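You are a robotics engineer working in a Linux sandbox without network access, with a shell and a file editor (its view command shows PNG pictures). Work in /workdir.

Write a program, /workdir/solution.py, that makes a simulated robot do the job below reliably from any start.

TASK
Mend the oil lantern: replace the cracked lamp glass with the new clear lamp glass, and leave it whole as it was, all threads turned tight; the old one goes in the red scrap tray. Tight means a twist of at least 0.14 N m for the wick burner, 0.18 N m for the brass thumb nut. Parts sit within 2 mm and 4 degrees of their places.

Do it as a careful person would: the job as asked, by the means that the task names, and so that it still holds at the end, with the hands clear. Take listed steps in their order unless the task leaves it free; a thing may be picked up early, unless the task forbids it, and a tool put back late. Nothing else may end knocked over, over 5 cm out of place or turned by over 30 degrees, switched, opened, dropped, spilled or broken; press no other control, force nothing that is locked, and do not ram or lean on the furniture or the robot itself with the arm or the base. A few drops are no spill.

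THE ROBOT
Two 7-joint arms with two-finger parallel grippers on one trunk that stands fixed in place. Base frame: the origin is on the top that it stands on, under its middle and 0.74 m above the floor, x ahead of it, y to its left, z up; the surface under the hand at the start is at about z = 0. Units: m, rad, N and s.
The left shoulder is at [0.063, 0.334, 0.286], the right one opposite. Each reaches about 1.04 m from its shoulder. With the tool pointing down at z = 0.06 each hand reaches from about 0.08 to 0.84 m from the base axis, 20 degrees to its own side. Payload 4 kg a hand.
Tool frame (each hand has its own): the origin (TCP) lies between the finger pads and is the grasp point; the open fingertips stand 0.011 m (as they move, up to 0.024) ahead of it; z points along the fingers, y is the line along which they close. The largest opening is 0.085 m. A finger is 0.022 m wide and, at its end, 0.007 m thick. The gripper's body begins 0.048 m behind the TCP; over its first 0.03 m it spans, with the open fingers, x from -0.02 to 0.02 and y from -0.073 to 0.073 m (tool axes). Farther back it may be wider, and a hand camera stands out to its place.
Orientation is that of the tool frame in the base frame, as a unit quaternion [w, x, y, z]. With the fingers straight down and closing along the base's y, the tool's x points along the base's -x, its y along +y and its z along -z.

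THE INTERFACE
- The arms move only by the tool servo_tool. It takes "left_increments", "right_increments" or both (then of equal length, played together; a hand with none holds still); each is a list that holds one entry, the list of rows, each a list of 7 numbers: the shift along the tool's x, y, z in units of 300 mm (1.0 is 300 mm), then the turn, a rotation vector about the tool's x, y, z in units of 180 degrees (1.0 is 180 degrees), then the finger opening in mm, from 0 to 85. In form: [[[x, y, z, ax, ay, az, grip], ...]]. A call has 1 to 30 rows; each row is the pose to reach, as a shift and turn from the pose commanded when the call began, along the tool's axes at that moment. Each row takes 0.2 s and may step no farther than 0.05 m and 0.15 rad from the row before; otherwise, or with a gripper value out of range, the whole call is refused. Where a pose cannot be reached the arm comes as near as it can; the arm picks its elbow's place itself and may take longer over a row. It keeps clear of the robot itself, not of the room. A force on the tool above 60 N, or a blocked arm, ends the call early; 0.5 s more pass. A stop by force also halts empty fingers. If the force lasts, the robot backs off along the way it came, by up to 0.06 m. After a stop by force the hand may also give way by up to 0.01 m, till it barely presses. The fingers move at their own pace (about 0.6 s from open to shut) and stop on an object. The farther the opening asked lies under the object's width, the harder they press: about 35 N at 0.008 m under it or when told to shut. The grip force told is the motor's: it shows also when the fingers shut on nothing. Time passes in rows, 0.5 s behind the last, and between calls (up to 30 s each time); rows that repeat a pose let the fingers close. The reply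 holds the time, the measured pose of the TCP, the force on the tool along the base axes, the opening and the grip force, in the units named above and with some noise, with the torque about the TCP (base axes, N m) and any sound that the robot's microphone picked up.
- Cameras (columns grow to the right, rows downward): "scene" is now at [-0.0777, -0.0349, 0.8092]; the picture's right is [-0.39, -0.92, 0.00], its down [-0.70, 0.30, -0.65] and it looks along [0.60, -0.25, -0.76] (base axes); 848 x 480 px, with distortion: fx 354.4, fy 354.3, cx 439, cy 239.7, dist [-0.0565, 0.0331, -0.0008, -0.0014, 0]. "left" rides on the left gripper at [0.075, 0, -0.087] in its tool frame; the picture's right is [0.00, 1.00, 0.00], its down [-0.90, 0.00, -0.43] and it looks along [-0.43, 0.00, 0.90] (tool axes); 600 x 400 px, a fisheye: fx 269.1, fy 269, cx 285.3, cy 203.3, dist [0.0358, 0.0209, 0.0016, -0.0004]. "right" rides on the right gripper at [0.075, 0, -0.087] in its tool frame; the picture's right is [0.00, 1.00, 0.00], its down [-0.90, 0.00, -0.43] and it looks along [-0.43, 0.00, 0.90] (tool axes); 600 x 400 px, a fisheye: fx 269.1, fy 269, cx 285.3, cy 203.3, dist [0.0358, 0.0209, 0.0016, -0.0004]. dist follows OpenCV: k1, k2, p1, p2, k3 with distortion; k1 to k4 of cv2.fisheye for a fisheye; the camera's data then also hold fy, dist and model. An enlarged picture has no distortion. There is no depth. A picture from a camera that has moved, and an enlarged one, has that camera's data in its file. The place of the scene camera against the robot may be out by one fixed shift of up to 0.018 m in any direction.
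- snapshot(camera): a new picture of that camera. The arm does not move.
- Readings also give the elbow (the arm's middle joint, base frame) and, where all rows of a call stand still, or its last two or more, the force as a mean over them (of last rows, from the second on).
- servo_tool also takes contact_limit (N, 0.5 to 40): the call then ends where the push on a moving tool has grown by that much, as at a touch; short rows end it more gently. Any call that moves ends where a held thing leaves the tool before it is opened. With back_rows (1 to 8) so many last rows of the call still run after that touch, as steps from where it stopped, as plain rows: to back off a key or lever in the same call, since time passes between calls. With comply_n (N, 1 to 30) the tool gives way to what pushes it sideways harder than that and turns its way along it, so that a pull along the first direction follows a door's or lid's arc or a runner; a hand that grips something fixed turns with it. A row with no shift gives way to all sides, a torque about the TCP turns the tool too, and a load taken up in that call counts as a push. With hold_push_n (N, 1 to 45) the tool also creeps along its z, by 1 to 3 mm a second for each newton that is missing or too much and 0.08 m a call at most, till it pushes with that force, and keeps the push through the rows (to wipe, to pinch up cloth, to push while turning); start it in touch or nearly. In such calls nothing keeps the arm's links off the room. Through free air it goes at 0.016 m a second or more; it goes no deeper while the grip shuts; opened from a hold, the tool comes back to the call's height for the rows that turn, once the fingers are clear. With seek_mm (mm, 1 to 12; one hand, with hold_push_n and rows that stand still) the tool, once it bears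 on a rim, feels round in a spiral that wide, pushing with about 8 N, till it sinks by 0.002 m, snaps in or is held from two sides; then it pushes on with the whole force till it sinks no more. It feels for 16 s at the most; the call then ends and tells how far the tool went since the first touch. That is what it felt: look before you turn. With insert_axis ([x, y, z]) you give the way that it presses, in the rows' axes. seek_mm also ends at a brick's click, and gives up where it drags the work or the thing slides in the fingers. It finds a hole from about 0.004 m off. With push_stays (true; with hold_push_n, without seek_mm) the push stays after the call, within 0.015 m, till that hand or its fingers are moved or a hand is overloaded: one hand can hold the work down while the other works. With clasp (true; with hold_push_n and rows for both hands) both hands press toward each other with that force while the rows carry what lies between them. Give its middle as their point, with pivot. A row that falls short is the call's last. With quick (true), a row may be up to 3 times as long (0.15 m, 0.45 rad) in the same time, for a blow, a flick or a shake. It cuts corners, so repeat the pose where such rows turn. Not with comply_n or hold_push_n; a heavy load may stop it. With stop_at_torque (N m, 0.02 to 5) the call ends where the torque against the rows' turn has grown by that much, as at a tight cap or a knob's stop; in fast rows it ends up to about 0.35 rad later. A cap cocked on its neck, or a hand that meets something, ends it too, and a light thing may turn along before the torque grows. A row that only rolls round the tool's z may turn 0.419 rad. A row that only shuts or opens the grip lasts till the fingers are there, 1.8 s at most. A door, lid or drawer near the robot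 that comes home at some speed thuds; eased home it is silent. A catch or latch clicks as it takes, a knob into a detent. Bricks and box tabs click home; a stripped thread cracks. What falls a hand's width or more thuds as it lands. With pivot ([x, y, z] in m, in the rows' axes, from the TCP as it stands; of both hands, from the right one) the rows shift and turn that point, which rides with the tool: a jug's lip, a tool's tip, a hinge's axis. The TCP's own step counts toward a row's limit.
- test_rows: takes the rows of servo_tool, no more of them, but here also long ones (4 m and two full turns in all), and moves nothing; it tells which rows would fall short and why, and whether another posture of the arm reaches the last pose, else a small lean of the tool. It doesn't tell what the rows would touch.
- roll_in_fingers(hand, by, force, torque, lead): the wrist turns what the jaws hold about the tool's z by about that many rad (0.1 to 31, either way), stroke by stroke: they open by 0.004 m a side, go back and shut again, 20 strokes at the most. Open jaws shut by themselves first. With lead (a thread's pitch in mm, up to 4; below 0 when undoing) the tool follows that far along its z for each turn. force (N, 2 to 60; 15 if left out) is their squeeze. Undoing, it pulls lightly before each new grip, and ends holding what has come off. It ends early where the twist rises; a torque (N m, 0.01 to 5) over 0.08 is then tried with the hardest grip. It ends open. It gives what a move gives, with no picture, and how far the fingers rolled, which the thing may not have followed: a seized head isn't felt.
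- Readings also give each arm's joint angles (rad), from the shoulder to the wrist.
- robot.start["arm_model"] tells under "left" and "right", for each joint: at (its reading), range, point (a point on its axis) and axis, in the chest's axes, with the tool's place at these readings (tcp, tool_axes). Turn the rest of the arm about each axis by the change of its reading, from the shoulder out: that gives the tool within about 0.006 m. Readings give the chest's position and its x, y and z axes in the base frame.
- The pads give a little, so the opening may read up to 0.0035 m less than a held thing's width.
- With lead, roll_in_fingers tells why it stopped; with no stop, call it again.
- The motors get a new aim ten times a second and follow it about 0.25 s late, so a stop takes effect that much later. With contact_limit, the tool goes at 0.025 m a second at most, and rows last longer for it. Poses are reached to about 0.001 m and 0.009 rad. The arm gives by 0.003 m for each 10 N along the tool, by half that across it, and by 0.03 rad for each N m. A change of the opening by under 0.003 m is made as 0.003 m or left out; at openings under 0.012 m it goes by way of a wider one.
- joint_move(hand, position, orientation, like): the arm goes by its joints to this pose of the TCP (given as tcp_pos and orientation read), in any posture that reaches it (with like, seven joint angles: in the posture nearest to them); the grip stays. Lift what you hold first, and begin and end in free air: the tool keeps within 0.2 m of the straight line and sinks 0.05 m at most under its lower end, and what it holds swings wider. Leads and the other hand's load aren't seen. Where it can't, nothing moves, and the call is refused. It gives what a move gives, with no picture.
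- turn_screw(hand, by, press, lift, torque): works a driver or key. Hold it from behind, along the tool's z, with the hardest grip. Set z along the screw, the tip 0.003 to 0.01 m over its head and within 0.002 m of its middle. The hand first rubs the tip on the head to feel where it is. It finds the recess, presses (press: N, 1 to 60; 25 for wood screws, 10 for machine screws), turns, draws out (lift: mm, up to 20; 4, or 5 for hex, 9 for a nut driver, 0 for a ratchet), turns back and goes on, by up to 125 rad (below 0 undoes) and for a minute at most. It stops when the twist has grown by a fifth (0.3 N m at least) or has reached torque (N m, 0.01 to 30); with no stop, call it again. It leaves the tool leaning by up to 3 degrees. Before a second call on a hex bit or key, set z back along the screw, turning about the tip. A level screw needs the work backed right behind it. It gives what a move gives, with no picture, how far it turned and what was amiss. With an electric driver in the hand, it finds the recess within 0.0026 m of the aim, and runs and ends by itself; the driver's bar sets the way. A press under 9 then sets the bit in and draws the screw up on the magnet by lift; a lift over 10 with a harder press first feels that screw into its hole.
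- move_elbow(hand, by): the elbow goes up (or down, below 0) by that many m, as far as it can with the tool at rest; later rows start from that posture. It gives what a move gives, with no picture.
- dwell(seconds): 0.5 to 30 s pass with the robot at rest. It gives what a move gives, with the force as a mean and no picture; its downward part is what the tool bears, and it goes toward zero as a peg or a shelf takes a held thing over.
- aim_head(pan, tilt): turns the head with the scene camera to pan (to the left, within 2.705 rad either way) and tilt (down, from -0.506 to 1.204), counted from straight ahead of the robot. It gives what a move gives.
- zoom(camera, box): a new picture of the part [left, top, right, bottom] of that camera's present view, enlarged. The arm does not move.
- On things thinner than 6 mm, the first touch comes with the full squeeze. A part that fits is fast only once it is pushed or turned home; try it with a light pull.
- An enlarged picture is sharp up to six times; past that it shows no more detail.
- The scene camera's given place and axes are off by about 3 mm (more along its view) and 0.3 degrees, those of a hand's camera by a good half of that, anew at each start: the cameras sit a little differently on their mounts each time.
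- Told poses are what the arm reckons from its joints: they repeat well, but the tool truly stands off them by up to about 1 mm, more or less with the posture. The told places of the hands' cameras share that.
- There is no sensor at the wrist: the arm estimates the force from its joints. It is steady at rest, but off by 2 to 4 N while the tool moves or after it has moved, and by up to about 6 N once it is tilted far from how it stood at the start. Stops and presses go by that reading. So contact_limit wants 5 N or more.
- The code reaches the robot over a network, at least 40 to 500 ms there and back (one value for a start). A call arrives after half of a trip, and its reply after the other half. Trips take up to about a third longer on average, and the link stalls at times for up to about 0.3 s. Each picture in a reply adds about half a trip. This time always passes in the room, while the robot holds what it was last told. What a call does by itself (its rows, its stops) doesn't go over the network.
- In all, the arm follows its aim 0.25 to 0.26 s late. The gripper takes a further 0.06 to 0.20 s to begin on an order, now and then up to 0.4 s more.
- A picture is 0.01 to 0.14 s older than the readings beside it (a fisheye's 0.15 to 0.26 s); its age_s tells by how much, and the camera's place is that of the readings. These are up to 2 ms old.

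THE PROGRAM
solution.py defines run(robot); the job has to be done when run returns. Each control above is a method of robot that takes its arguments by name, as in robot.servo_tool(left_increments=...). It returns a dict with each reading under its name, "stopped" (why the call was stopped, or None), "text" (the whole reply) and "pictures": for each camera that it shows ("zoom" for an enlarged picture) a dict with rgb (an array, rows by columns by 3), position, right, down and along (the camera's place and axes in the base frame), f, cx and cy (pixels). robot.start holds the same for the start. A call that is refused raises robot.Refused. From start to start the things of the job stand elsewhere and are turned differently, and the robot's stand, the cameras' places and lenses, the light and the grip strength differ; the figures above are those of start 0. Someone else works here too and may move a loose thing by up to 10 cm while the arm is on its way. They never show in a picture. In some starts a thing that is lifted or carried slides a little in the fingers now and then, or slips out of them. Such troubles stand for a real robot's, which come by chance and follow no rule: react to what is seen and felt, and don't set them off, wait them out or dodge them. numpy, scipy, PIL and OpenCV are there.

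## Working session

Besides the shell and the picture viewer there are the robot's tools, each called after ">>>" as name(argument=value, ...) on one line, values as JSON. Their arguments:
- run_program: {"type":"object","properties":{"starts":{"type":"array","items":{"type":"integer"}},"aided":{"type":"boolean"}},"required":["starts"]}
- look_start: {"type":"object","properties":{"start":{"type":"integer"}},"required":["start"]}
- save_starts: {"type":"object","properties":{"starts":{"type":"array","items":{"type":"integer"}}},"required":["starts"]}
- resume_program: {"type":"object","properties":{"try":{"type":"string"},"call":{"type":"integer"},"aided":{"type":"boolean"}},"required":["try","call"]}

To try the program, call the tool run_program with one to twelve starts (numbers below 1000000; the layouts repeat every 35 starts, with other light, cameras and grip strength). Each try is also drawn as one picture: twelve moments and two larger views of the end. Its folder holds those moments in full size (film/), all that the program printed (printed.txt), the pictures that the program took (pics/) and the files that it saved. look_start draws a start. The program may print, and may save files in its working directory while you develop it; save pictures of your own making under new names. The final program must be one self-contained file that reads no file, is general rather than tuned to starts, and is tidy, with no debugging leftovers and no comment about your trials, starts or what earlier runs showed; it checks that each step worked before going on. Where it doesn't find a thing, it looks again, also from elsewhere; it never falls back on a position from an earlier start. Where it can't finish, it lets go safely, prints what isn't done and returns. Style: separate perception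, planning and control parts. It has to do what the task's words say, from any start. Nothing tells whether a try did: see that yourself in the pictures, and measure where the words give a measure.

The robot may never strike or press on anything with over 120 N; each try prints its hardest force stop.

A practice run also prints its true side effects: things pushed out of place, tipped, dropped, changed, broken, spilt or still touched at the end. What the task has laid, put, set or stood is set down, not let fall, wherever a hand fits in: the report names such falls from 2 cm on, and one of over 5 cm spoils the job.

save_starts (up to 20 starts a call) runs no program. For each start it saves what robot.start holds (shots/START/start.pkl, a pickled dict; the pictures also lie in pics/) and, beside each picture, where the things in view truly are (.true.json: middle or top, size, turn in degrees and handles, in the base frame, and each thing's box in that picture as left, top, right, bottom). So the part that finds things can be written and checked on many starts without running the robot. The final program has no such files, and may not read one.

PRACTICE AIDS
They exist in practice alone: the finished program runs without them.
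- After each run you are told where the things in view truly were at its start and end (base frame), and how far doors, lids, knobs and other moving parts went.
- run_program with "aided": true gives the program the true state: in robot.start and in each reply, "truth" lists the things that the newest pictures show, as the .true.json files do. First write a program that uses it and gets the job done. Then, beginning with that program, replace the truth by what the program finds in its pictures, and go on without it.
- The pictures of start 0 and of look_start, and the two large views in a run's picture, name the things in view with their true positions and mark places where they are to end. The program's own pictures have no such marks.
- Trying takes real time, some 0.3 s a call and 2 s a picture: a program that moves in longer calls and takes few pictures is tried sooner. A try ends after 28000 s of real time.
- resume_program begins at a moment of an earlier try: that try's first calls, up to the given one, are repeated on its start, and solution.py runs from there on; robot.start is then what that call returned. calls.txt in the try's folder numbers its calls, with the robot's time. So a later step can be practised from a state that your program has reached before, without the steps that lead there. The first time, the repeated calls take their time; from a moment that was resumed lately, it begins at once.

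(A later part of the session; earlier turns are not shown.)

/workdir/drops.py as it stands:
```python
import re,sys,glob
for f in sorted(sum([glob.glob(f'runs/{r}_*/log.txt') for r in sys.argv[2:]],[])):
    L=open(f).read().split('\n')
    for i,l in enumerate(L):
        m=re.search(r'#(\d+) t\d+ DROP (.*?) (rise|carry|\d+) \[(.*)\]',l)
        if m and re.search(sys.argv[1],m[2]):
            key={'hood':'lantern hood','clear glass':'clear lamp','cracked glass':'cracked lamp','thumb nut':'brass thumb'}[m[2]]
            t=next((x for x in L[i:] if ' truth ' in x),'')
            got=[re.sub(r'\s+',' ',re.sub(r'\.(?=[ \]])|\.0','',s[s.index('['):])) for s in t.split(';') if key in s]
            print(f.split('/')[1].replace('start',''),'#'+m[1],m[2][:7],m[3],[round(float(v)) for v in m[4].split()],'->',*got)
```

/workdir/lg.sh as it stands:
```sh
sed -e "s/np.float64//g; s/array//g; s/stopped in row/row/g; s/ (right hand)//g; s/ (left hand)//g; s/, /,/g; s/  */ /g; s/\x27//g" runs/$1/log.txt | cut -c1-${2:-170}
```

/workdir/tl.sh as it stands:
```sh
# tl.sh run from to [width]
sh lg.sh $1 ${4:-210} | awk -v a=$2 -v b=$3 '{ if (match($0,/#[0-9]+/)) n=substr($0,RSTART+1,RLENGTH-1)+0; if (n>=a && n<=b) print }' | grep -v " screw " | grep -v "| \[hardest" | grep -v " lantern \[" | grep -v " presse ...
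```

>>> run_program(starts=[63,64,65,66,67,68,69,70,71,72,73,74], aided=true)

```text
start 63: the program ran to its end; ended at 785 s after 403 calls; force stops 0; side effects: none; picture: runs/020_start63/film.png
truly, at the start (base frame, m): clear lamp glass middle [0.467, -0.022, 0.045], turned 70.0 degrees; lantern hood middle [0.559, -0.262, 0.149], turned 135.0 degrees; brass thumb nut middle [0.593, -0.296, 0.147], turned 135.0 degrees; brass thumb nut middle [0.524, -0.227, 0.147], turned 135.0 degrees; cracked lamp glass middle [0.559, -0.262, 0.081], turned 135.0 degrees; red scrap tray top [0.707, -0.382, 0.004], turned 135.0 degrees; lantern leaflet middle [0.419, -0.437, 0.133], turned 127.0 degrees; notched end panel middle [0.258, 0.039, 0.092], turned 135.0 degrees; notched end panel middle [0.216, -0.004, 0.092], turned 135.0 degrees; clear wide panel middle [0.173, -0.046, 0.092], turned 135.0 degrees; clear wide panel middle [0.131, -0.088, 0.092], turned 135.0 degrees; lantern tank middle [0.559, -0.262, 0.071], turned 135.0 degrees; grooved post middle [0.127, 0.103, 0.104], turned 135.0 degrees
truly, at the end (base frame, m): clear lamp glass middle [0.559, -0.262, 0.081], turned -45.0 degrees; lantern hood middle [0.559, -0.263, 0.149], turned 135.0 degrees; wick burner middle [0.559, -0.263, 0.052], turned 135.0 degrees; brass thumb nut middle [0.431, -0.166, 0.018], turned -80.0 degrees; brass thumb nut middle [0.37, -0.131, 0.018], turned -124.0 degrees; cracked lamp glass middle [0.706, -0.38, 0.049], turned -134.0 degrees; red scrap tray top [0.707, -0.382, 0.004], turned 135.0 degrees; lantern tank middle [0.559, -0.263, 0.071], turned 135.0 degrees; lantern leaflet middle [0.419, -0.437, 0.133], turned 127.0 degrees;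 red scrap tray middle [0.707, -0.382, 0.015], turned 135.0 degrees; notched end panel middle [0.258, 0.039, 0.092], turned 135.0 degrees; notched end panel middle [0.216, -0.004, 0.092], turned 135.0 degrees
#403 Done: up to the nuts

start 64: the program ran to its end; ended at 538 s after 265 calls; force stops 0; side effects: none; picture: runs/020_start64/film.png
truly, at the start (base frame, m): clear lamp glass middle [0.506, -0.202, 0.045], turned -3.0 degrees; lantern hood middle [0.594, -0.297, 0.149], turned 135.0 degrees; brass thumb nut middle [0.629, -0.332, 0.147], turned 135.0 degrees; brass thumb nut middle [0.559, -0.262, 0.147], turned 135.0 degrees; cracked lamp glass middle [0.594, -0.297, 0.081], turned 135.0 degrees; red scrap tray top [0.743, -0.417, 0.004], turned 135.0 degrees; lantern leaflet middle [0.488, -0.541, 0.133], turned 152.0 degrees; notched end panel middle [0.293, 0.004, 0.092], turned 135.0 degrees; notched end panel middle [0.251, -0.039, 0.092], turned 135.0 degrees; lantern tank middle [0.594, -0.297, 0.071], turned 135.0 degrees; clear wide panel middle [0.209, -0.081, 0.092], turned 135.0 degrees
truly, at the end (base frame, m): clear lamp glass middle [0.594, -0.297, 0.081], turned -24.0 degrees; lantern hood middle [0.595, -0.297, 0.149], turned 135.0 degrees; wick burner middle [0.594, -0.298, 0.052], turned 135.0 degrees; brass thumb nut middle [0.435, -0.255, 0.018], turned -125.0 degrees; brass thumb nut middle [0.444, -0.32, 0.018], turned -98.0 degrees; cracked lamp glass middle [0.742, -0.416, 0.029], turned 135.0 degrees; red scrap tray top [0.743, -0.417, 0.004], turned 135.0 degrees; lantern tank middle [0.594, -0.298, 0.071], turned 135.0 degrees; red scrap tray middle [0.743, -0.417, 0.015], turned 135.0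 degrees; lantern leaflet middle [0.488, -0.541, 0.133], turned 152.0 degrees; notched end panel middle [0.293, 0.004, 0.092], turned 135.0 degrees; notched end panel middle [0.251, -0.039, 0.092], turned 135.0 degrees
#265 Done: up to the nuts

start 65: the program ran to its end; ended at 599 s after 519 calls; force stops 0; side effects: ln glass old broken; ln glass old was dropped, not set down; picture: runs/020_start65/film.png
truly, at the start (base frame, m): clear lamp glass middle [0.515, -0.148, 0.045], turned 75.0 degrees; lantern hood middle [0.594, -0.297, 0.149], turned 135.0 degrees; brass thumb nut middle [0.629, -0.332, 0.147], turned 135.0 degrees; brass thumb nut middle [0.559, -0.262, 0.147], turned 135.0 degrees; cracked lamp glass middle [0.594, -0.297, 0.081], turned 135.0 degrees; red scrap tray top [0.743, -0.417, 0.004], turned 135.0 degrees; lantern leaflet middle [0.375, -0.455, 0.133], turned 120.0 degrees; notched end panel middle [0.293, 0.004, 0.092], turned 135.0 degrees; notched end panel middle [0.251, -0.039, 0.092], turned 135.0 degrees; clear wide panel middle [0.209, -0.081, 0.092], turned 135.0 degrees; lantern tank middle [0.594, -0.297, 0.071], turned 135.0 degrees; grooved post middle [0.162, 0.067, 0.104], turned 135.0 degrees
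truly, at the end (base frame, m): clear lamp glass middle [0.515, -0.148, 0.045], turned 75.0 degrees; lantern hood middle [0.384, -0.135, 0.029], turned 112.0 degrees; wick burner middle [0.594, -0.297, 0.052], turned 135.0 degrees; brass thumb nut middle [0.621, -0.455, 0.018], turned -127.0 degrees; brass thumb nut middle [0.446, -0.235, 0.018], turned -104.0 degrees; cracked lamp glass middle [11.238, -1.325, -60.738], turned 123.0 degrees; red scrap tray top [0.743, -0.417, 0.004], turned 135.0 degrees; lantern tank middle [0.594, -0.297, 0.071], turned 135.0 degrees; red scrap tray middle [0.743, -0.417, 0.015], turned 135.0 degrees; notched end panel middle [0.293, 0.004, 0.092], turned 135.0 degrees; lantern leaflet middle [0.375, -0.455, 0.133], turned 120.0 degrees
#519 Not done: the cracked glass is not in the scrap tray; the clear glass is not fitted; the h
wall 1093

start 66: the program ran to its end; ended at 328 s after 209 calls; force stops 0; side effects: none; picture: runs/020_start66/film.png
truly, at the start (base frame, m): clear lamp glass middle [0.552, -0.181, 0.045], turned -39.0 degrees; lantern hood middle [0.594, -0.297, 0.149], turned 135.0 degrees; brass thumb nut middle [0.629, -0.332, 0.147], turned 135.0 degrees; brass thumb nut middle [0.559, -0.262, 0.147], turned 135.0 degrees; cracked lamp glass middle [0.594, -0.297, 0.081], turned 135.0 degrees; red scrap tray top [0.743, -0.417, 0.004], turned 135.0 degrees; lantern leaflet middle [0.433, -0.447, 0.133], turned 128.0 degrees; notched end panel middle [0.293, 0.004, 0.092], turned 135.0 degrees; notched end panel middle [0.251, -0.039, 0.092], turned 135.0 degrees; lantern tank middle [0.594, -0.297, 0.071], turned 135.0 degrees; clear wide panel middle [0.209, -0.081, 0.092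], turned 135.0 degrees; grooved post middle [0.162, 0.067, 0.104], turned 135.0 degrees; clear wide panel middle [0.166, -0.124, 0.092], turned 135.0 degrees
truly, at the end (base frame, m): clear lamp glass middle [0.465, -0.201, 0.045], turned -35.0 degrees; lantern hood middle [0.595, -0.305, 0.149], turned 134.0 degrees; brass thumb nut middle [0.58, -0.258, 0.048], turned -107.0 degrees; brass thumb nut middle [0.561, -0.269, 0.147], turned 134.0 degrees; cracked lamp glass middle [0.595, -0.304, 0.081], turned 136.0 degrees; red scrap tray top [0.743, -0.417, 0.004], turned 135.0 degrees; lantern tank middle [0.595, -0.304, 0.071], turned 134.0 degrees; lantern leaflet middle [0.433, -0.447, 0.133], turned 128.0 degrees; red scrap tray middle [0.743, -0.417, 0.015], turned 135.0 degrees; notched end panel middle [0.293, 0.004, 0.092], turned 135.0 degrees
FAILED 209 AttributeError("'NoneType' object has no attribute 'place'")
wall 512

start 67: the program ran to its end; ended at 500 s after 287 calls; force stops 0; side effects: none; picture: runs/020_start67/film.png
truly, at the start (base frame, m): clear lamp glass middle [0.289, -0.146, 0.045], turned 64.0 degrees; lantern hood middle [0.559, -0.262, 0.149], turned 135.0 degrees; brass thumb nut middle [0.593, -0.296, 0.147], turned 135.0 degrees; brass thumb nut middle [0.524, -0.227, 0.147], turned 135.0 degrees; cracked lamp glass middle [0.559, -0.262, 0.081], turned 135.0 degrees; red scrap tray top [0.707, -0.382, 0.004], turned 135.0 degrees; lantern leaflet middle [0.359, -0.495, 0.133], turned 140.0 degrees; notched end panel middle [0.258, 0.039, 0.092], turned 135.0 degrees; notched end panel middle [0.216, -0.003, 0.092], turned 135.0 degrees; clear wide panel middle [0.173, -0.046, 0.092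], turned 135.0 degrees; clear wide panel middle [0.131, -0.088, 0.092], turned 135.0 degrees; grooved post middle [0.127, 0.103, 0.104], turned 135.0 degrees; lantern tank middle [0.559, -0.262, 0.071], turned 135.0 degrees
truly, at the end (base frame, m): clear lamp glass middle [0.559, -0.262, 0.081], turned -21.0 degrees; lantern hood middle [0.559, -0.262, 0.149], turned -44.0 degrees; wick burner middle [0.559, -0.263, 0.052], turned 136.0 degrees; brass thumb nut middle [0.584, -0.42, 0.018], turned -126.0 degrees; brass thumb nut middle [0.399, -0.29, 0.018], turned -125.0 degrees; cracked lamp glass middle [0.706, -0.379, 0.049], turned -135.0 degrees; red scrap tray top [0.707, -0.382, 0.004], turned 135.0 degrees; lantern tank middle [0.559, -0.263, 0.071], turned 136.0 degrees; red scrap tray middle [0.707, -0.382, 0.015], turned 135.0 degrees; lantern leaflet middle [0.359, -0.495, 0.133], turned 140.0 degrees; notched end panel middle [0.258, 0.039, 0.092], turned 135.0 degrees; notched end panel middle [0.216, -0.003, 0.092], turned 135.0 degrees
#287 Done: up to the nuts

start 68: the program ran to its end; ended at 580 s after 313 calls; force stops 0; side effects: none; picture: runs/020_start68/film.png
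truly, at the start (base frame, m): clear lamp glass middle [0.465, -0.155, 0.045], turned -103.0 degrees; lantern hood middle [0.559, -0.262, 0.149], turned 135.0 degrees; brass thumb nut middle [0.593, -0.296, 0.147], turned 135.0 degrees; brass thumb nut middle [0.524, -0.227, 0.147], turned 135.0 degrees; cracked lamp glass middle [0.559, -0.262, 0.081], turned 135.0 degrees; red scrap tray top [0.707, -0.382, 0.004], turned 135.0 degrees; lantern leaflet middle [0.379, -0.485, 0.133], turned 125.0 degrees; lantern tank middle [0.559, -0.262, 0.071], turned 135.0 degrees; notched end panel middle [0.258, 0.039, 0.092], turned 135.0 degrees; notched end panel middle [0.216, -0.003, 0.092], turned 135.0 degrees; red scrap tray middle [0.707, -0.382, 0.015], turned 135.0 degrees
truly, at the end (base frame, m): clear lamp glass middle [0.559, -0.263, 0.081], turned 85.0 degrees; lantern hood middle [0.559, -0.263, 0.149], turned 136.0 degrees; wick burner middle [0.559, -0.263, 0.052], turned 136.0 degrees; brass thumb nut middle [0.584, -0.419, 0.018], turned -127.0 degrees; brass thumb nut middle [0.399, -0.216, 0.018], turned -123.0 degrees; cracked lamp glass middle [0.743, -0.377, 0.03], turned -135.0 degrees; red scrap tray top [0.707, -0.382, 0.004], turned 135.0 degrees; lantern tank middle [0.559, -0.263, 0.071], turned 136.0 degrees; red scrap tray middle [0.707, -0.382, 0.015], turned 135.0 degrees; lantern leaflet middle [0.379, -0.485, 0.133], turned 125.0 degrees; notched end panel middle [0.258, 0.039, 0.092], turned 135.0 degrees; notched end panel middle [0.216, -0.003, 0.092], turned 135.0 degrees
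#313 Done: up to the nuts

start 69: the program ran to its end; ended at 534 s after 333 calls; force stops 0; side effects: none; picture: runs/020_start69/film.png
truly, at the start (base frame, m): clear lamp glass middle [0.538, -0.122, 0.045], turned 177.0 degrees; lantern hood middle [0.559, -0.262, 0.149], turned 135.0 degrees; brass thumb nut middle [0.593, -0.296, 0.147], turned 135.0 degrees; brass thumb nut middle [0.524, -0.227, 0.147], turned 135.0 degrees; cracked lamp glass middle [0.559, -0.262, 0.081], turned 135.0 degrees; red scrap tray top [0.707, -0.382, 0.004], turned 135.0 degrees; lantern leaflet middle [0.448, -0.485, 0.133], turned 126.0 degrees; notched end panel middle [0.258, 0.039, 0.092], turned 135.0 degrees; lantern tank middle [0.559, -0.262, 0.071], turned 135.0 degrees; notched end panel middle [0.216, -0.003, 0.092], turned 135.0 degrees; red scrap tray middle [0.707, -0.382, 0.015], turned 135.0 degrees; clear wide panel middle [0.173, -0.046, 0.092], turned 135.0 degrees
truly, at the end (base frame, m): clear lamp glass middle [0.558, -0.26, 0.081], turned 110.0 degrees; lantern hood middle [0.559, -0.261, 0.149], turned 134.0 degrees; wick burner middle [0.558, -0.261, 0.052], turned 134.0 degrees; brass thumb nut middle [0.415, -0.191, 0.018], turned -105.0 degrees; brass thumb nut middle [0.395, -0.12, 0.018], turned -122.0 degrees; cracked lamp glass middle [0.706, -0.382, 0.049], turned -142.0 degrees; red scrap tray top [0.707, -0.382, 0.004], turned 135.0 degrees; lantern tank middle [0.558, -0.261, 0.071], turned 134.0 degrees; lantern leaflet middle [0.448, -0.485, 0.133], turned 126.0 degrees; red scrap tray middle [0.707, -0.382, 0.015], turned 135.0 degrees; notched end panel middle [0.258, 0.039, 0.092], turned 135.0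 degrees; notched end panel middle [0.216, -0.003, 0.092], turned 135.0 degrees
#333 Done: up to the nuts

start 70: the program ran to its end; ended at 575 s after 502 calls; force stops 0; side effects: ln glass old broken; ln glass old was dropped, not set down; picture: runs/020_start70/film.png
truly, at the start (base frame, m): clear lamp glass middle [0.542, -0.116, 0.045], turned 154.0 degrees; lantern hood middle [0.559, -0.262, 0.149], turned 135.0 degrees; brass thumb nut middle [0.593, -0.296, 0.147], turned 135.0 degrees; brass thumb nut middle [0.524, -0.227, 0.147], turned 135.0 degrees; cracked lamp glass middle [0.559, -0.262, 0.081], turned 135.0 degrees; red scrap tray top [0.707, -0.382, 0.004], turned 135.0 degrees; lantern leaflet middle [0.372, -0.468, 0.133], turned 145.0 degrees; notched end panel middle [0.258, 0.039, 0.092], turned 135.0 degrees; notched end panel middle [0.216, -0.003, 0.092], turned 135.0 degrees; clear wide panel middle [0.173, -0.046, 0.092], turned 135.0 degrees; clear wide panel middle [0.131, -0.088, 0.092], turned 135.0 degrees; lantern tank middle [0.559, -0.262, 0.071], turned 135.0 degrees
truly, at the end (base frame, m): clear lamp glass middle [0.417, -0.193, 0.045], turned 151.0 degrees; lantern hood middle [0.386, -0.07, 0.029], turned 112.0 degrees; wick burner middle [0.557, -0.263, 0.052], turned 135.0 degrees; brass thumb nut middle [0.41, -0.276, 0.018], turned -79.0 degrees; brass thumb nut middle [0.571, -0.384, 0.018], turned -123.0 degrees; cracked lamp glass middle [11.248, -1.287, -60.699], turned -24.0 degrees; red scrap tray top [0.708, -0.384, 0.004], turned 135.0 degrees; lantern tank middle [0.557, -0.263, 0.071], turned 135.0 degrees; red scrap tray middle [0.708, -0.384, 0.015], turned 135.0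 degrees; notched end panel middle [0.258, 0.039, 0.092], turned 135.0 degrees
#502 Not done: the cracked glass is not in the scrap tray; the clear glass is not fitted; the h
wall 1080

start 71: the program ran to its end; ended at 572 s after 327 calls; force stops 0; side effects: none; picture: runs/020_start71/film.png
truly, at the start (base frame, m): clear lamp glass middle [0.46, -0.139, 0.045], turned 23.0 degrees; lantern hood middle [0.559, -0.262, 0.149], turned 135.0 degrees; brass thumb nut middle [0.593, -0.296, 0.147], turned 135.0 degrees; brass thumb nut middle [0.524, -0.227, 0.147], turned 135.0 degrees; cracked lamp glass middle [0.559, -0.262, 0.081], turned 135.0 degrees; red scrap tray top [0.707, -0.382, 0.004], turned 135.0 degrees; lantern leaflet middle [0.403, -0.427, 0.133], turned 129.0 degrees; lantern tank middle [0.559, -0.262, 0.071], turned 135.0 degrees; notched end panel middle [0.258, 0.039, 0.092], turned 135.0 degrees; notched end panel middle [0.216, -0.003, 0.092], turned 135.0 degrees; clear wide panel middle [0.131, -0.088, 0.092], turned 135.0 degrees; clear wide panel middle [0.173, -0.046, 0.092], turned 135.0 degrees
truly, at the end (base frame, m): clear lamp glass middle [0.559, -0.264, 0.081], turned -162.0 degrees; lantern hood middle [0.558, -0.264, 0.149], turned 137.0 degrees; wick burner middle [0.559, -0.264, 0.052], turned 137.0 degrees; brass thumb nut middle [0.377, -0.136, 0.018], turned -127.0 degrees; brass thumb nut middle [0.385, -0.062, 0.018], turned -146.0 degrees; cracked lamp glass middle [0.732, -0.387, 0.03], turned -135.0 degrees; red scrap tray top [0.707, -0.382, 0.004], turned 135.0 degrees; lantern tank middle [0.559, -0.264, 0.071], turned 137.0 degrees; lantern leaflet middle [0.403, -0.427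, 0.133], turned 129.0 degrees; red scrap tray middle [0.707, -0.382, 0.015], turned 135.0 degrees; notched end panel middle [0.258, 0.039, 0.092], turned 135.0 degrees; notched end panel middle [0.216, -0.003, 0.092], turned 135.0 degrees
#327 Done: up to the nuts

start 72: the program ran to its end; ended at 704 s after 391 calls; force stops 0; side effects: none; picture: runs/020_start72/film.png
truly, at the start (base frame, m): clear lamp glass middle [0.493, -0.099, 0.045], turned -176.0 degrees; lantern hood middle [0.559, -0.262, 0.149], turned 135.0 degrees; brass thumb nut middle [0.593, -0.296, 0.147], turned 135.0 degrees; brass thumb nut middle [0.524, -0.227, 0.147], turned 135.0 degrees; cracked lamp glass middle [0.559, -0.262, 0.081], turned 135.0 degrees; red scrap tray top [0.707, -0.382, 0.004], turned 135.0 degrees; notched end panel middle [0.258, 0.039, 0.092], turned 135.0 degrees; lantern leaflet middle [0.455, -0.485, 0.133], turned 119.0 degrees; notched end panel middle [0.216, -0.003, 0.092], turned 135.0 degrees; clear wide panel middle [0.173, -0.046, 0.092], turned 135.0 degrees; clear wide panel middle [0.131, -0.088, 0.092], turned 135.0 degrees; lantern tank middle [0.559, -0.262, 0.071], turned 135.0 degrees
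truly, at the end (base frame, m): clear lamp glass middle [0.558, -0.266, 0.081], turned 115.0 degrees; lantern hood middle [0.557, -0.266, 0.149], turned 136.0 degrees; wick burner middle [0.558, -0.265, 0.052], turned 136.0 degrees; brass thumb nut middle [0.423, -0.174, 0.018], turned -102.0 degrees; brass thumb nut middle [0.357, -0.189, 0.018], turned -125.0 degrees; cracked lamp glass middle [0.705, -0.382, 0.029], turned 134.0 degrees; red scrap tray top [0.707, -0.382, 0.004], turned 135.0 degrees; lantern tank middle [0.558, -0.265, 0.071], turned 136.0 degrees; lantern leaflet middle [0.455, -0.485, 0.133], turned 119.0 degrees; red scrap tray middle [0.707, -0.382, 0.015], turned 135.0 degrees; notched end panel middle [0.258, 0.039, 0.092], turned 135.0 degrees; notched end panel middle [0.216, -0.003, 0.092], turned 135.0 degrees
#391 Done: up to the nuts

start 73: the program ran to its end; ended at 617 s after 479 calls; force stops 0; side effects: ln glass old broken; ln glass old was dropped, not set down; picture: runs/020_start73/film.png
truly, at the start (base frame, m): clear lamp glass middle [0.501, -0.084, 0.045], turned -12.0 degrees; lantern hood middle [0.559, -0.262, 0.149], turned 135.0 degrees; brass thumb nut middle [0.593, -0.296, 0.147], turned 135.0 degrees; brass thumb nut middle [0.524, -0.227, 0.147], turned 135.0 degrees; cracked lamp glass middle [0.559, -0.262, 0.081], turned 135.0 degrees; red scrap tray top [0.707, -0.382, 0.004], turned 135.0 degrees; lantern leaflet middle [0.429, -0.524, 0.133], turned 143.0 degrees; notched end panel middle [0.258, 0.039, 0.092], turned 135.0 degrees; notched end panel middle [0.216, -0.004, 0.092], turned 135.0 degrees; clear wide panel middle [0.173, -0.046, 0.092], turned 135.0 degrees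; lantern tank middle [0.559, -0.262, 0.071], turned 135.0 degrees; grooved post middle [0.127, 0.103, 0.104], turned 135.0 degrees
truly, at the end (base frame, m): clear lamp glass middle [0.501, -0.084, 0.045], turned -12.0 degrees; lantern hood middle [0.379, -0.115, 0.029], turned 113.0 degrees; wick burner middle [0.558, -0.263, 0.052], turned 136.0 degrees; brass thumb nut middle [0.581, -0.415, 0.018], turned -129.0 degrees; brass thumb nut middle [0.401, -0.224, 0.018], turned -122.0 degrees; cracked lamp glass middle [11.242, -1.317, -60.746], turned -147.0 degrees; red scrap tray top [0.708, -0.384, 0.004], turned 135.0 degrees; lantern tank middle [0.558, -0.263, 0.071], turned 136.0 degrees; red scrap tray middle [0.708, -0.384, 0.015], turned 135.0 degrees; notched end panel middle [0.258, 0.039, 0.092], turned 135.0 degrees
#479 Not done: the cracked glass is not in the scrap tray; the clear glass is not fitted; the h
wall 1072

start 74: the program ran to its end; ended at 589 s after 322 calls; force stops 0; side effects: none; picture: runs/020_start74/film.png
truly, at the start (base frame, m): clear lamp glass middle [0.505, -0.131, 0.045], turned 158.0 degrees; lantern hood middle [0.559, -0.262, 0.149], turned 135.0 degrees; brass thumb nut middle [0.593, -0.296, 0.147], turned 135.0 degrees; brass thumb nut middle [0.524, -0.227, 0.147], turned 135.0 degrees; cracked lamp glass middle [0.559, -0.262, 0.081], turned 135.0 degrees; red scrap tray top [0.707, -0.382, 0.004], turned 135.0 degrees; lantern leaflet middle [0.448, -0.511, 0.133], turned 152.0 degrees; notched end panel middle [0.258, 0.039, 0.092], turned 135.0 degrees; notched end panel middle [0.216, -0.003, 0.092], turned 135.0 degrees; clear wide panel middle [0.173, -0.046, 0.092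], turned 135.0 degrees
truly, at the end (base frame, m): clear lamp glass middle [0.559, -0.263, 0.081], turned 64.0 degrees; lantern hood middle [0.559, -0.262, 0.149], turned -45.0 degrees; wick burner middle [0.559, -0.263, 0.052], turned 135.0 degrees; brass thumb nut middle [0.415, -0.19, 0.018], turned -127.0 degrees; brass thumb nut middle [0.394, -0.277, 0.018], turned -123.0 degrees; cracked lamp glass middle [0.727, -0.386, 0.03], turned -135.0 degrees; red scrap tray top [0.707, -0.382, 0.004], turned 135.0 degrees; lantern tank middle [0.559, -0.263, 0.071], turned 135.0 degrees; red scrap tray middle [0.707, -0.382, 0.015], turned 135.0 degrees; lantern leaflet middle [0.448, -0.511, 0.133], turned 152.0 degrees; notched end panel middle [0.257, 0.041, 0.092], turned 135.0 degrees; notched end panel middle [0.216, -0.003, 0.092], turned 135.0 degrees
#322 Done: up to the nuts
```

```bash
cd /workdir && python3 drops.py 'glass' 020 019 018 017; tail -22 runs/020_start66/log.txt | cut -c1-200
```

```text
017_27 #193 clear g rise [436, -131, 220] -> [ 502 -149 26] t90 y75
017_29 #259 clear g rise [506, -202, 208] -> [ 541 -117 26] t90 y-24
017_30 #184 cracked rise [594, -300, 188] -> [ 595 -299 81] t0 y136
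017_31 #34 clear g carry [492, -190, 282] -> [ 492 -191 45] t0 y-35
017_31 #202 cracked carry [718, -396, 245] -> [ 757 -417 29] t90 y-167
017_33 #234 clear g rise [466, -155, 156] -> [446 -76 26] t90 y-165
017_34 #36 clear g carry [410, -185, 282] -> [ 257 -320 26] t90 y130
017_35 #251 clear g carry [533, -238, 246] -> [ 511 -211 81] t0 y54
017_36 #177 cracked carry [696, -370, 247] -> [ 700 -375 49] t0 y-128
017_37 #267 clear g carry [490, -172, 246] -> [ 490 -172 45] t0 y166
018_38 #146 cracked 192 [619, -312, 246] -> [ 11262 -1272 -60781] t156 y-92
018_39 #144 cracked 65 [558, -263, 211] -> [ 559 -263 81] t0 y136
018_39 #188 cracked 293 [705, -381, 247] -> [ 692 -349 30] t90 y-44
018_39 #308 clear g 140 [507, -140, 249] -> [ 11971 -603 -60737] t86 y-16
018_41 #148 cracked 54 [559, -262, 209] -> [ 582 -423 26] t90 y-136
018_42 #147 cracked 282 [693, -370, 245] -> [ 712 -430 49] t0 y-146
018_42 #187 cracked 97 [713, -431, 213] -> [ 708 -400 49] t0 y-155
018_42 #228 cracked 90 [708, -400, 214] -> [ 684 -356 30] t90 y-31
018_42 #320 clear g 87 [466, -165, 212] -> [ 11957 -605 -60725] t71 y111
018_43 #147 cracked 65 [559, -263, 210] -> [ 416 -339 50] t135 y97
018_45 #148 cracked 88 [557, -262, 210] -> [ 558 -262 81] t0 y137
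018_45 #189 cracked 77 [558, -262, 210] -> [ 558 -262 81] t0 y129
018_45 #225 cracked 105 [558, -262, 246] -> [ 558 -262 81] t0 y132
018_45 #328 clear g 207 [517, -191, 260] -> [420 -57 26] t90 y38
018_46 #151 cracked 206 [668, -357, 245] -> [ 11236 -1291 -60743] t94 y66
018_47 #142 cracked 299 [705, -383, 245] -> [ 733 -377 30] t90 y58
018_47 #205 cracked 120 [728, -341, 173] -> [ 706 -400 30] t90 y-137
018_47 #254 cracked 57 [683, -376, 136] -> [ 708 -391 30] t90 y-137
019_51 #151 cracked 137 [636, -262, 136] -> [ 11228 -1313 -60735] t84 y146
019_52 #33 clear g 57 [582, -151, 122] -> [ 598 -155 45] t0 y179
019_53 #33 clear g 118 [530, -131, 123] -> [ 479 -123 26] t90 y-100
019_54 #154 cracked 178 [651, -289, 136] -> [ 11242 -1310 -60717] t60 y3
019_55 #168 cracked 180 [654, -301, 136] -> [ 652 -289 45] t0 y179
019_55 #252 clear g 284 [561, -257, 168] -> [ 593 -385 26] t90 y-152
019_56 #232 cracked 157 [643, -274, 137] -> [ 728 -254 26] t90 y-87
019_57 #152 cracked 203 [666, -314, 130] -> [-1047 1497 -714] t90 y-46
019_60 #151 cracked 284 [742, -419, 128] -> [ 746 -431 30] t90 y-140
019_60 #216 clear g 201 [569, -197, 143] -> [ 549 -182 45] t0 y-142
019_61 #152 cracked 252 [685, -347, 132] -> [ 712 -388 30] t90 y-138
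020_63 #151 cracked 2 [558, -262, 168] -> [ 559 -262 81] t0 y136
020_63 #229 clear g 199 [550, -170, 155] -> [ 601 -130 26] t90 y115
020_64 #155 cracked 121 [666, -270, 136] -> [ 735 -228 26] t90 y101
020_65 #188 cracked 114 [663, -269, 137] -> [ 11238 -1325 -60738] t88 y123
020_67 #223 clear g 257 [458, -291, 136] -> [ 448 -280 45] t0 y45
020_68 #156 cracked 244 [687, -342, 130] -> [ 743 -377 30] t90 y-135
020_68 #214 clear g 245 [577, -216, 167] -> [ 595 -138 26] t90 y161
020_69 #35 clear g 53 [518, -128, 122] -> [ 527 -122 45] t0 y-180
020_69 #215 cracked 198 [665, -299, 129] -> [ 656 -280 45] t0 y-165
020_70 #33 clear g 192 [409, -200, 123] -> [ 417 -193 45] t0 y151
020_70 #178 cracked 138 [635, -261, 136] -> [ 11248 -1287 -60699] t23 y-24
020_71 #153 cracked 239 [679, -338, 128] -> [ 732 -387 30] t90 y-135
020_71 #218 clear g 180 [599, -190, 136] -> [ 589 -106 26] t90 y-1
020_72 #154 cracked 108 [618, -240, 137] -> [ 682 -149 26] t91 y139
020_72 #244 clear g 13 [492, -101, 112] -> [492 -99 45] t0 y-177
020_73 #155 cracked 129 [636, -263, 135] -> [ 11242 -1317 -60746] t98 y-147
020_74 #207 cracked 242 [689, -355, 129] -> [ 727 -386 30] t90 y-135
020_74 #269 clear g 25 [505, -130, 112] -> [ 510 -132 45] t0 y154
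st):
  File "solution.py", line 1794, in run
    M.mend()
    ~~~~~~^^
  File "solution.py", line 1646, in mend
    self.recover()
    ~~~~~~~~~~~~^^
  File "solution.py", line 1834, in recover
    try: _recover(self)
         ~~~~~~~~^^^^^^
  File "solution.py", line 1625, in recover
    self.survey()
    ~~~~~~~~~~~^^
  File "solution.py", line 1722, in g
    r = f(self, *a, **k); after(self, r, *a); return r
  File "solution.py", line 1225, in survey
    found = locate(views[-1], self.eye.close, scene, missing)
  File "solution.py", line 578, in locate
    middle = fit.pose.place(thing.height / 2 * UP)
             ^^^^^^^^^^^^^^
AttributeError: 'NoneType' object has no attribute 'place'
```

```bash
cd /workdir && for r in 020_start65 020_start70 020_start73 019_start51; do grep -n -A6 "DROP cracked" runs/$r/log.txt | cut -c1-230; done; grep -n -i "sound\|thud\|crack\|shatter\|break" runs/020_start73/calls.txt | head; sed -n 150,160p runs/020_start73/calls.txt | cut -c1-200
```

```text
49:  #188 t384 DROP cracked glass 114 [ 663.3 -269.2  136.7]
50-Trouble: test drop
51-  #194 t391 examine cracked glass [ 726. -719.] t90 m0.84 s1.00 true t88 err 10529.8
52-  #195 t391 examine cracked glass [301. -39.] t90 m0.69 s1.00 true t88 err 11012.4
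53-  #196 t391 examine cracked glass [ 717. -729.] t90 m0.81 s1.00 true t88 err 10538.3
54-  #197 t391 examine cracked glass [ 715. -708.] t90 m0.70 s1.00 true t88 err 10541.5
55-  #198 t391 examine cracked glass [272. -27.] t90 m0.75 s1.00 true t88 err 11042.4
40:  #178 t363 DROP cracked glass 138 [ 635.4 -261.3  136.2]
41-Trouble: test drop
42-  #179 t364 right z136.2  | ['heard: crash']
43-  #184 t370 examine cracked glass [ 692. -685.] t90 m0.84 s1.00 true t23 err 10572.8
44-  #185 t370 examine cracked glass [267.  -5.] t90 m0.74 s1.00 true t23 err 11055.4
45-  #186 t370 examine cracked glass [ 693. -685.] t90 m0.85 s1.00 true t23 err 10572.2
46-  #187 t370 examine cracked glass [ 680. -672.] t90 m0.72 s1.00 true t23 err 10586.2
38:  #155 t356 DROP cracked glass 129 [ 635.5 -263.3  135. ]
39-Trouble: test drop
40-  #161 t363 examine cracked glass [252.  -3.] t0 m0.71 s1.00 true t98 err 11068.3
41-  #162 t363 examine cracked glass [ 685. -683.] t90 m0.77 s1.00 true t98 err 10575.9
42-  #163 t363 examine cracked glass [238.   5.] t90 m0.75 s1.00 true t98 err 11083.6
43-  #164 t363 examine cracked glass [ 685. -683.] t90 m0.78 s1.00 true t98 err 10575.7
44-  #165 t363 examine cracked glass [ 676. -674.] t90 m0.74 s1.00 true t98 err 10585.4
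32:  #151 t334 DROP cracked glass 137 [ 636.5 -262.   136.2]
33-Trouble: test drop
34-  #157 t340 examine cracked glass [ 693. -683.] t90 m0.83 s1.00 true t84 err 10553.7
35-  #158 t340 examine cracked glass [ 682. -693.] t90 m0.76 s1.00 true t84 err 10564.2
36-  #159 t340 examine cracked glass [241.   3.] t90 m0.73 s1.00 true t84 err 11065.5
37-  #160 t340 examine cracked glass [ 681. -671.] t90 m0.72 s1.00 true t84 err 10566.9
38-  #161 t340 examine cracked glass [135. 183.] t0 m0.43 s0.72 true t84 err 11193.6
150 347.6 s servo_tool
151 349.1 s servo_tool
152 349.2 s test_rows
153 350.5 s servo_tool
154 355.1 s servo_tool
155 356.2 s servo_tool
156 357.3 s servo_tool
157 361.4 s servo_tool
158 361.5 s test_rows
159 363.4 s servo_tool
160 363.6 s snapshot
```

```bash
cd /workdir && grep -h "Trouble" runs/0*/log.txt | sed -E 's/[0-9]+/N/g' | cut -c1-150 | sort | uniq -c | sort -rn | head -30; ls runs | wc -l; grep -l "slip\|left the\|leaves" runs/0*/log.txt | tr '\n' ' '
```

```text
    118 Trouble: test drop
     56 Trouble: the fingers met something
     42 Trouble: the cracked glass was not found
     39 Trouble: there is no room to look at the hood
     37 Trouble: there is no room to look at the cracked glass
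     31 Trouble: the clear glass was not found
     22 Trouble: the right hand can't get there
     16 Trouble: there is no room to look at the clear glass
     15 Trouble: the right arm was stopped: stopped in row N (right hand): the arm was blocked (upper arm on something outside); the commanded pose is now the
     14 Trouble: the right arm was stopped: stopped in row N (right hand): the held thing left the tool; the commanded pose is now the measured one
     12 Trouble: the hood was not found
     11 Trouble: the thumb nut has been moved
     11 Trouble: the right arm was stopped: stopped in row N (right hand): the force on the tool passed its limit at N N (the readings are from after the stop
     10 Trouble: the thumb nut was not found
      9 Trouble: there is no room to grip the thumb nut
      9 Trouble: the lantern is not as it was
      5 Trouble: the thumb nut is not in the fingers
      5 Trouble: the right arm was stopped: stopped in row N (right hand): the arm was blocked (forearm on something outside); the commanded pose is now the m
      5 Trouble: the cracked glass is not in the fingers
      2 Trouble: the thumb nut is not where it was
      2 Trouble: the hood is not where it was
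      2 Trouble: the hood is not in the fingers
      2 Trouble: the cracked glass is not on the lantern
      2 Trouble: the clear glass is not on the lantern
      2 Trouble: the clear glass is not in the fingers
      1 Trouble: there is no room to grip the clear glass
      1 Trouble: the thumb nuts did not get tight evenly
      1 Trouble: the scrap tray has been moved
      1 Trouble: the left arm was stopped: stopped in row N (right hand): the held thing left the tool; the commanded pose is now the measured one
      1 Trouble: the hood has been moved
70
runs/016_start14/log.txt runs/016_start18/log.txt runs/016_start21/log.txt runs/017_start27/log.txt runs/017_start28/log.txt runs/017_start29/log.txt runs/017_start33/log.txt runs/017_start34/log.txt runs/019_start56/log.txt runs/019_start60/log.txt runs/020_start63/log.txt runs/020_start65/log.txt runs/020_start72/log.txt 
```

```bash
cd /workdir && sh tl.sh 020_start66 30 210 230 | head -70
```

```text
 #31 t61 inhand clear glass [-0.2 -0.1 36.6] sw -0.2 y5 F 21.2 true [-0.7 -0.4 36.7] 0 141.0
 #38 t72 inhand clear glass [-0.2 -0.1 36.6] sw -0.2 y5 F 21.1 true [-1.1 0.1 37 ] 0 141.0
 #40 t76 right z81.9 contact
 #46 t83 survey clear glass [ 464 -199] t0/0 err 2.1
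 #60 t103 right z188.9 contact
 #60 t103 top nut lift -0.10 counted 0.00
#87 t207 == set aside nut
 #91 t212 DROP nut 269 [ 569.1 -254.2 230.7]
Trouble: test drop
 #100 t224 examine nut [ 182 -131] t90 m0.36 s1.00 true t80 err 417.9
 #101 t224 examine nut [ 210 -137] t77 m0.38 s1.00 true t80 err 389.1
 #102 t224 examine nut [300 7] t77 m0.40 s1.00 true t80 err 385.5
 #103 t224 examine nut [318 -32] t90 m0.49 s1.00 true t80 err 345.6
 #104 t224 examine nut [304 -33] t77 m0.40 s1.00 true t80 err 356.5
 #108 t230 examine nut [ 491 -413] t0 m0.34 s1.00 true t80 err 178.7
 #109 t230 examine nut [305 -47] t90 m0.40 s1.00 true t80 err 346.5
 #110 t230 examine nut [324 -12] t77 m0.41 s1.00 true t80 err 354.7
 #111 t230 examine nut [317 -3] t90 m0.33 s1.00 true t80 err 366.5
 #112 t230 examine nut [320 -13] t77 m0.37 s1.00 true t80 err 357.5
 #113 t230 right z379.0 | [right hand would fall short: row 2 (row 2: joint 6 at its end (1 is at the shoulder); short by 0.041 m and 0.0 rad; no clear posture reaches the last pose from here; it does with the tool turned by 
 #117 t237 examine nut [ 177 -129] t77 m0.47 s1.00 true t80 err 423.5
 #118 t237 examine nut [ 187 -133] t77 m0.38 s1.00 true t80 err 412.4
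 #119 t237 examine nut [ 177 -128] t77 m0.46 s1.00 true t80 err 423.8
 #120 t237 examine nut [256 -93] t90 m0.34 s1.00 true t80 err 363.3
 #121 t237 examine nut [324 -11] t77 m0.45 s1.00 true t80 err 355.3
 #125 t245 examine nut [251 -96] t90 m0.38 s1.00 true t80 err 366.7
 #126 t245 examine nut [300 -44] t180 m0.38 s1.00 true t80 err 352.9
 #127 t245 examine nut [ 424 -309] t90 m0.18 s0.83 true t80 err 164.2
 #128 t245 examine nut [256 -3] t90 m0.34 s1.00 true t80 err 412.5
 #129 t245 examine nut [272 -20] t90 m0.41 s1.00 true t80 err 389.3
 #133 t254 examine nut [ 595 -526] t0 m0.35 s1.00 true t80 err 268.0
 #133 t254 truth new [ 465 -201 45] t0 y-35; hood [ 595 -305 149] t0 y134; nut [ 580 -258 48] t80 y-107; nut [ 561 -269 147] t0 y134; old [ 595 -304 81] t0
Trouble: the nut was not found
 #138 t260 examine nut [ 210 -137] t77 m0.37 s1.00 true t80 err 389.5
 #139 t260 examine nut [ 181 -128] t77 m0.39 s1.00 true t80 err 419.9
 #140 t260 examine nut [323 -25] t77 m0.50 s1.00 true t80 err 346.9
 #141 t260 examine nut [304 -32] t77 m0.34 s1.00 true t80 err 356.7
 #142 t260 examine nut [ 210 -137] t77 m0.41 s1.00 true t80 err 389.4
 #146 t267 examine nut [309 -41] t0 m0.36 s1.00 true t80 err 347.6
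 #147 t267 examine nut [319 -8] t180 m0.36 s1.00 true t80 err 361.8
 #148 t267 examine nut [ 490 -412] t0 m0.30 s0.85 true t80 err 177.9
 #149 t267 examine nut [ 201 -159] t90 m0.30 s1.00 true t80 err 391.7
 #150 t267 examine nut [325 -13] t90 m0.41 s1.00 true t80 err 353.7
 #151 t267 right z380.3 | [right hand would fall short: row 2 (row 2: joint 6 at its end (1 is at the shoulder); short by 0.042 m and 0.0 rad; no clear posture reaches the last pose from here; it does with the tool turned by 
 #155 t274 examine nut [ 176 -127] t77 m0.50 s1.00 true t80 err 424.3
 #156 t274 examine nut [ 177 -128] t77 m0.49 s1.00 true t80 err 423.5
 #157 t274 examine nut [231 -87] t90 m0.36 s1.00 true t80 err 388.7
 #158 t274 examine nut [ 209 -137] t77 m0.43 s1.00 true t80 err 390.1
 #159 t274 examine nut [324 -12] t77 m0.44 s1.00 true t80 err 355.0
 #163 t281 examine nut [ 502 -428] t90 m0.44 s0.71 true t80 err 186.7
 #164 t281 examine nut [ 427 -309] t0 m0.23 s0.76 true t80 err 161.7
 #165 t281 examine nut [250 -95] t90 m0.35 s1.00 true t80 err 368.0
 #166 t281 examine nut [ 504 -429] t77 m0.39 s0.72 true t80 err 187.1
 #167 t281 examine nut [306 -43] t0 m0.40 s1.00 true t80 err 348.7
 #171 t290 examine nut [ 575 -516] t180 m0.43 s1.00 true t80 err 258.0
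 #171 t290 truth new [ 465 -201 45] t0 y-35; hood [ 595 -305 149] t0 y134; nut [ 580 -258 48] t80 y-107; nut [ 561 -269 147] t0 y134; old [ 595 -304 81] t0
Trouble: the nut was not found
 #176 t296 examine nut [ 175 -121] t90 m0.36 s1.00 true t80 err 428.0
 #177 t296 examine nut [ 210 -138] t77 m0.38 s1.00 true t80 err 389.1
 #178 t296 examine nut [ 210 -138] t77 m0.40 s1.00 true t80 err 389.0
 #179 t296 examine nut [308 -42] t90 m0.44 s1.00 true t80 err 347.1
 #180 t296 examine nut [307 -42] t77 m0.40 s1.00 true t80 err 348.4
 #184 t302 examine nut [ 491 -422] t90 m0.45 s0.67 true t80 err 186.8
 #185 t302 examine nut [299 -37] t77 m0.41 s1.00 true t80 err 357.5
 #186 t302 examine nut [ 512 -455] t90 m0.43 s0.98 true t80 err 208.7
 #187 t302 examine nut [248 -97] t0 m0.31 s1.00 true t80 err 368.8
 #188 t302 examine nut [313 1] t90 m0.33 s1.00 true t80 err 372.0
 #189 t302 right z381.2 | [right hand would fall short: row 2 (row 2: joint 6 at its end (1 is at the shoulder); short by 0.042 m and 0.0 rad; no clear posture reaches the last pose from here; it does with the tool turned by 
 #193 t310 examine nut [ 174 -126] t77 m0.46 s1.00 true t80 err 426.4
 #194 t310 examine nut [ 186 -137] t90 m0.39 s1.00 true t80 err 412.1
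```

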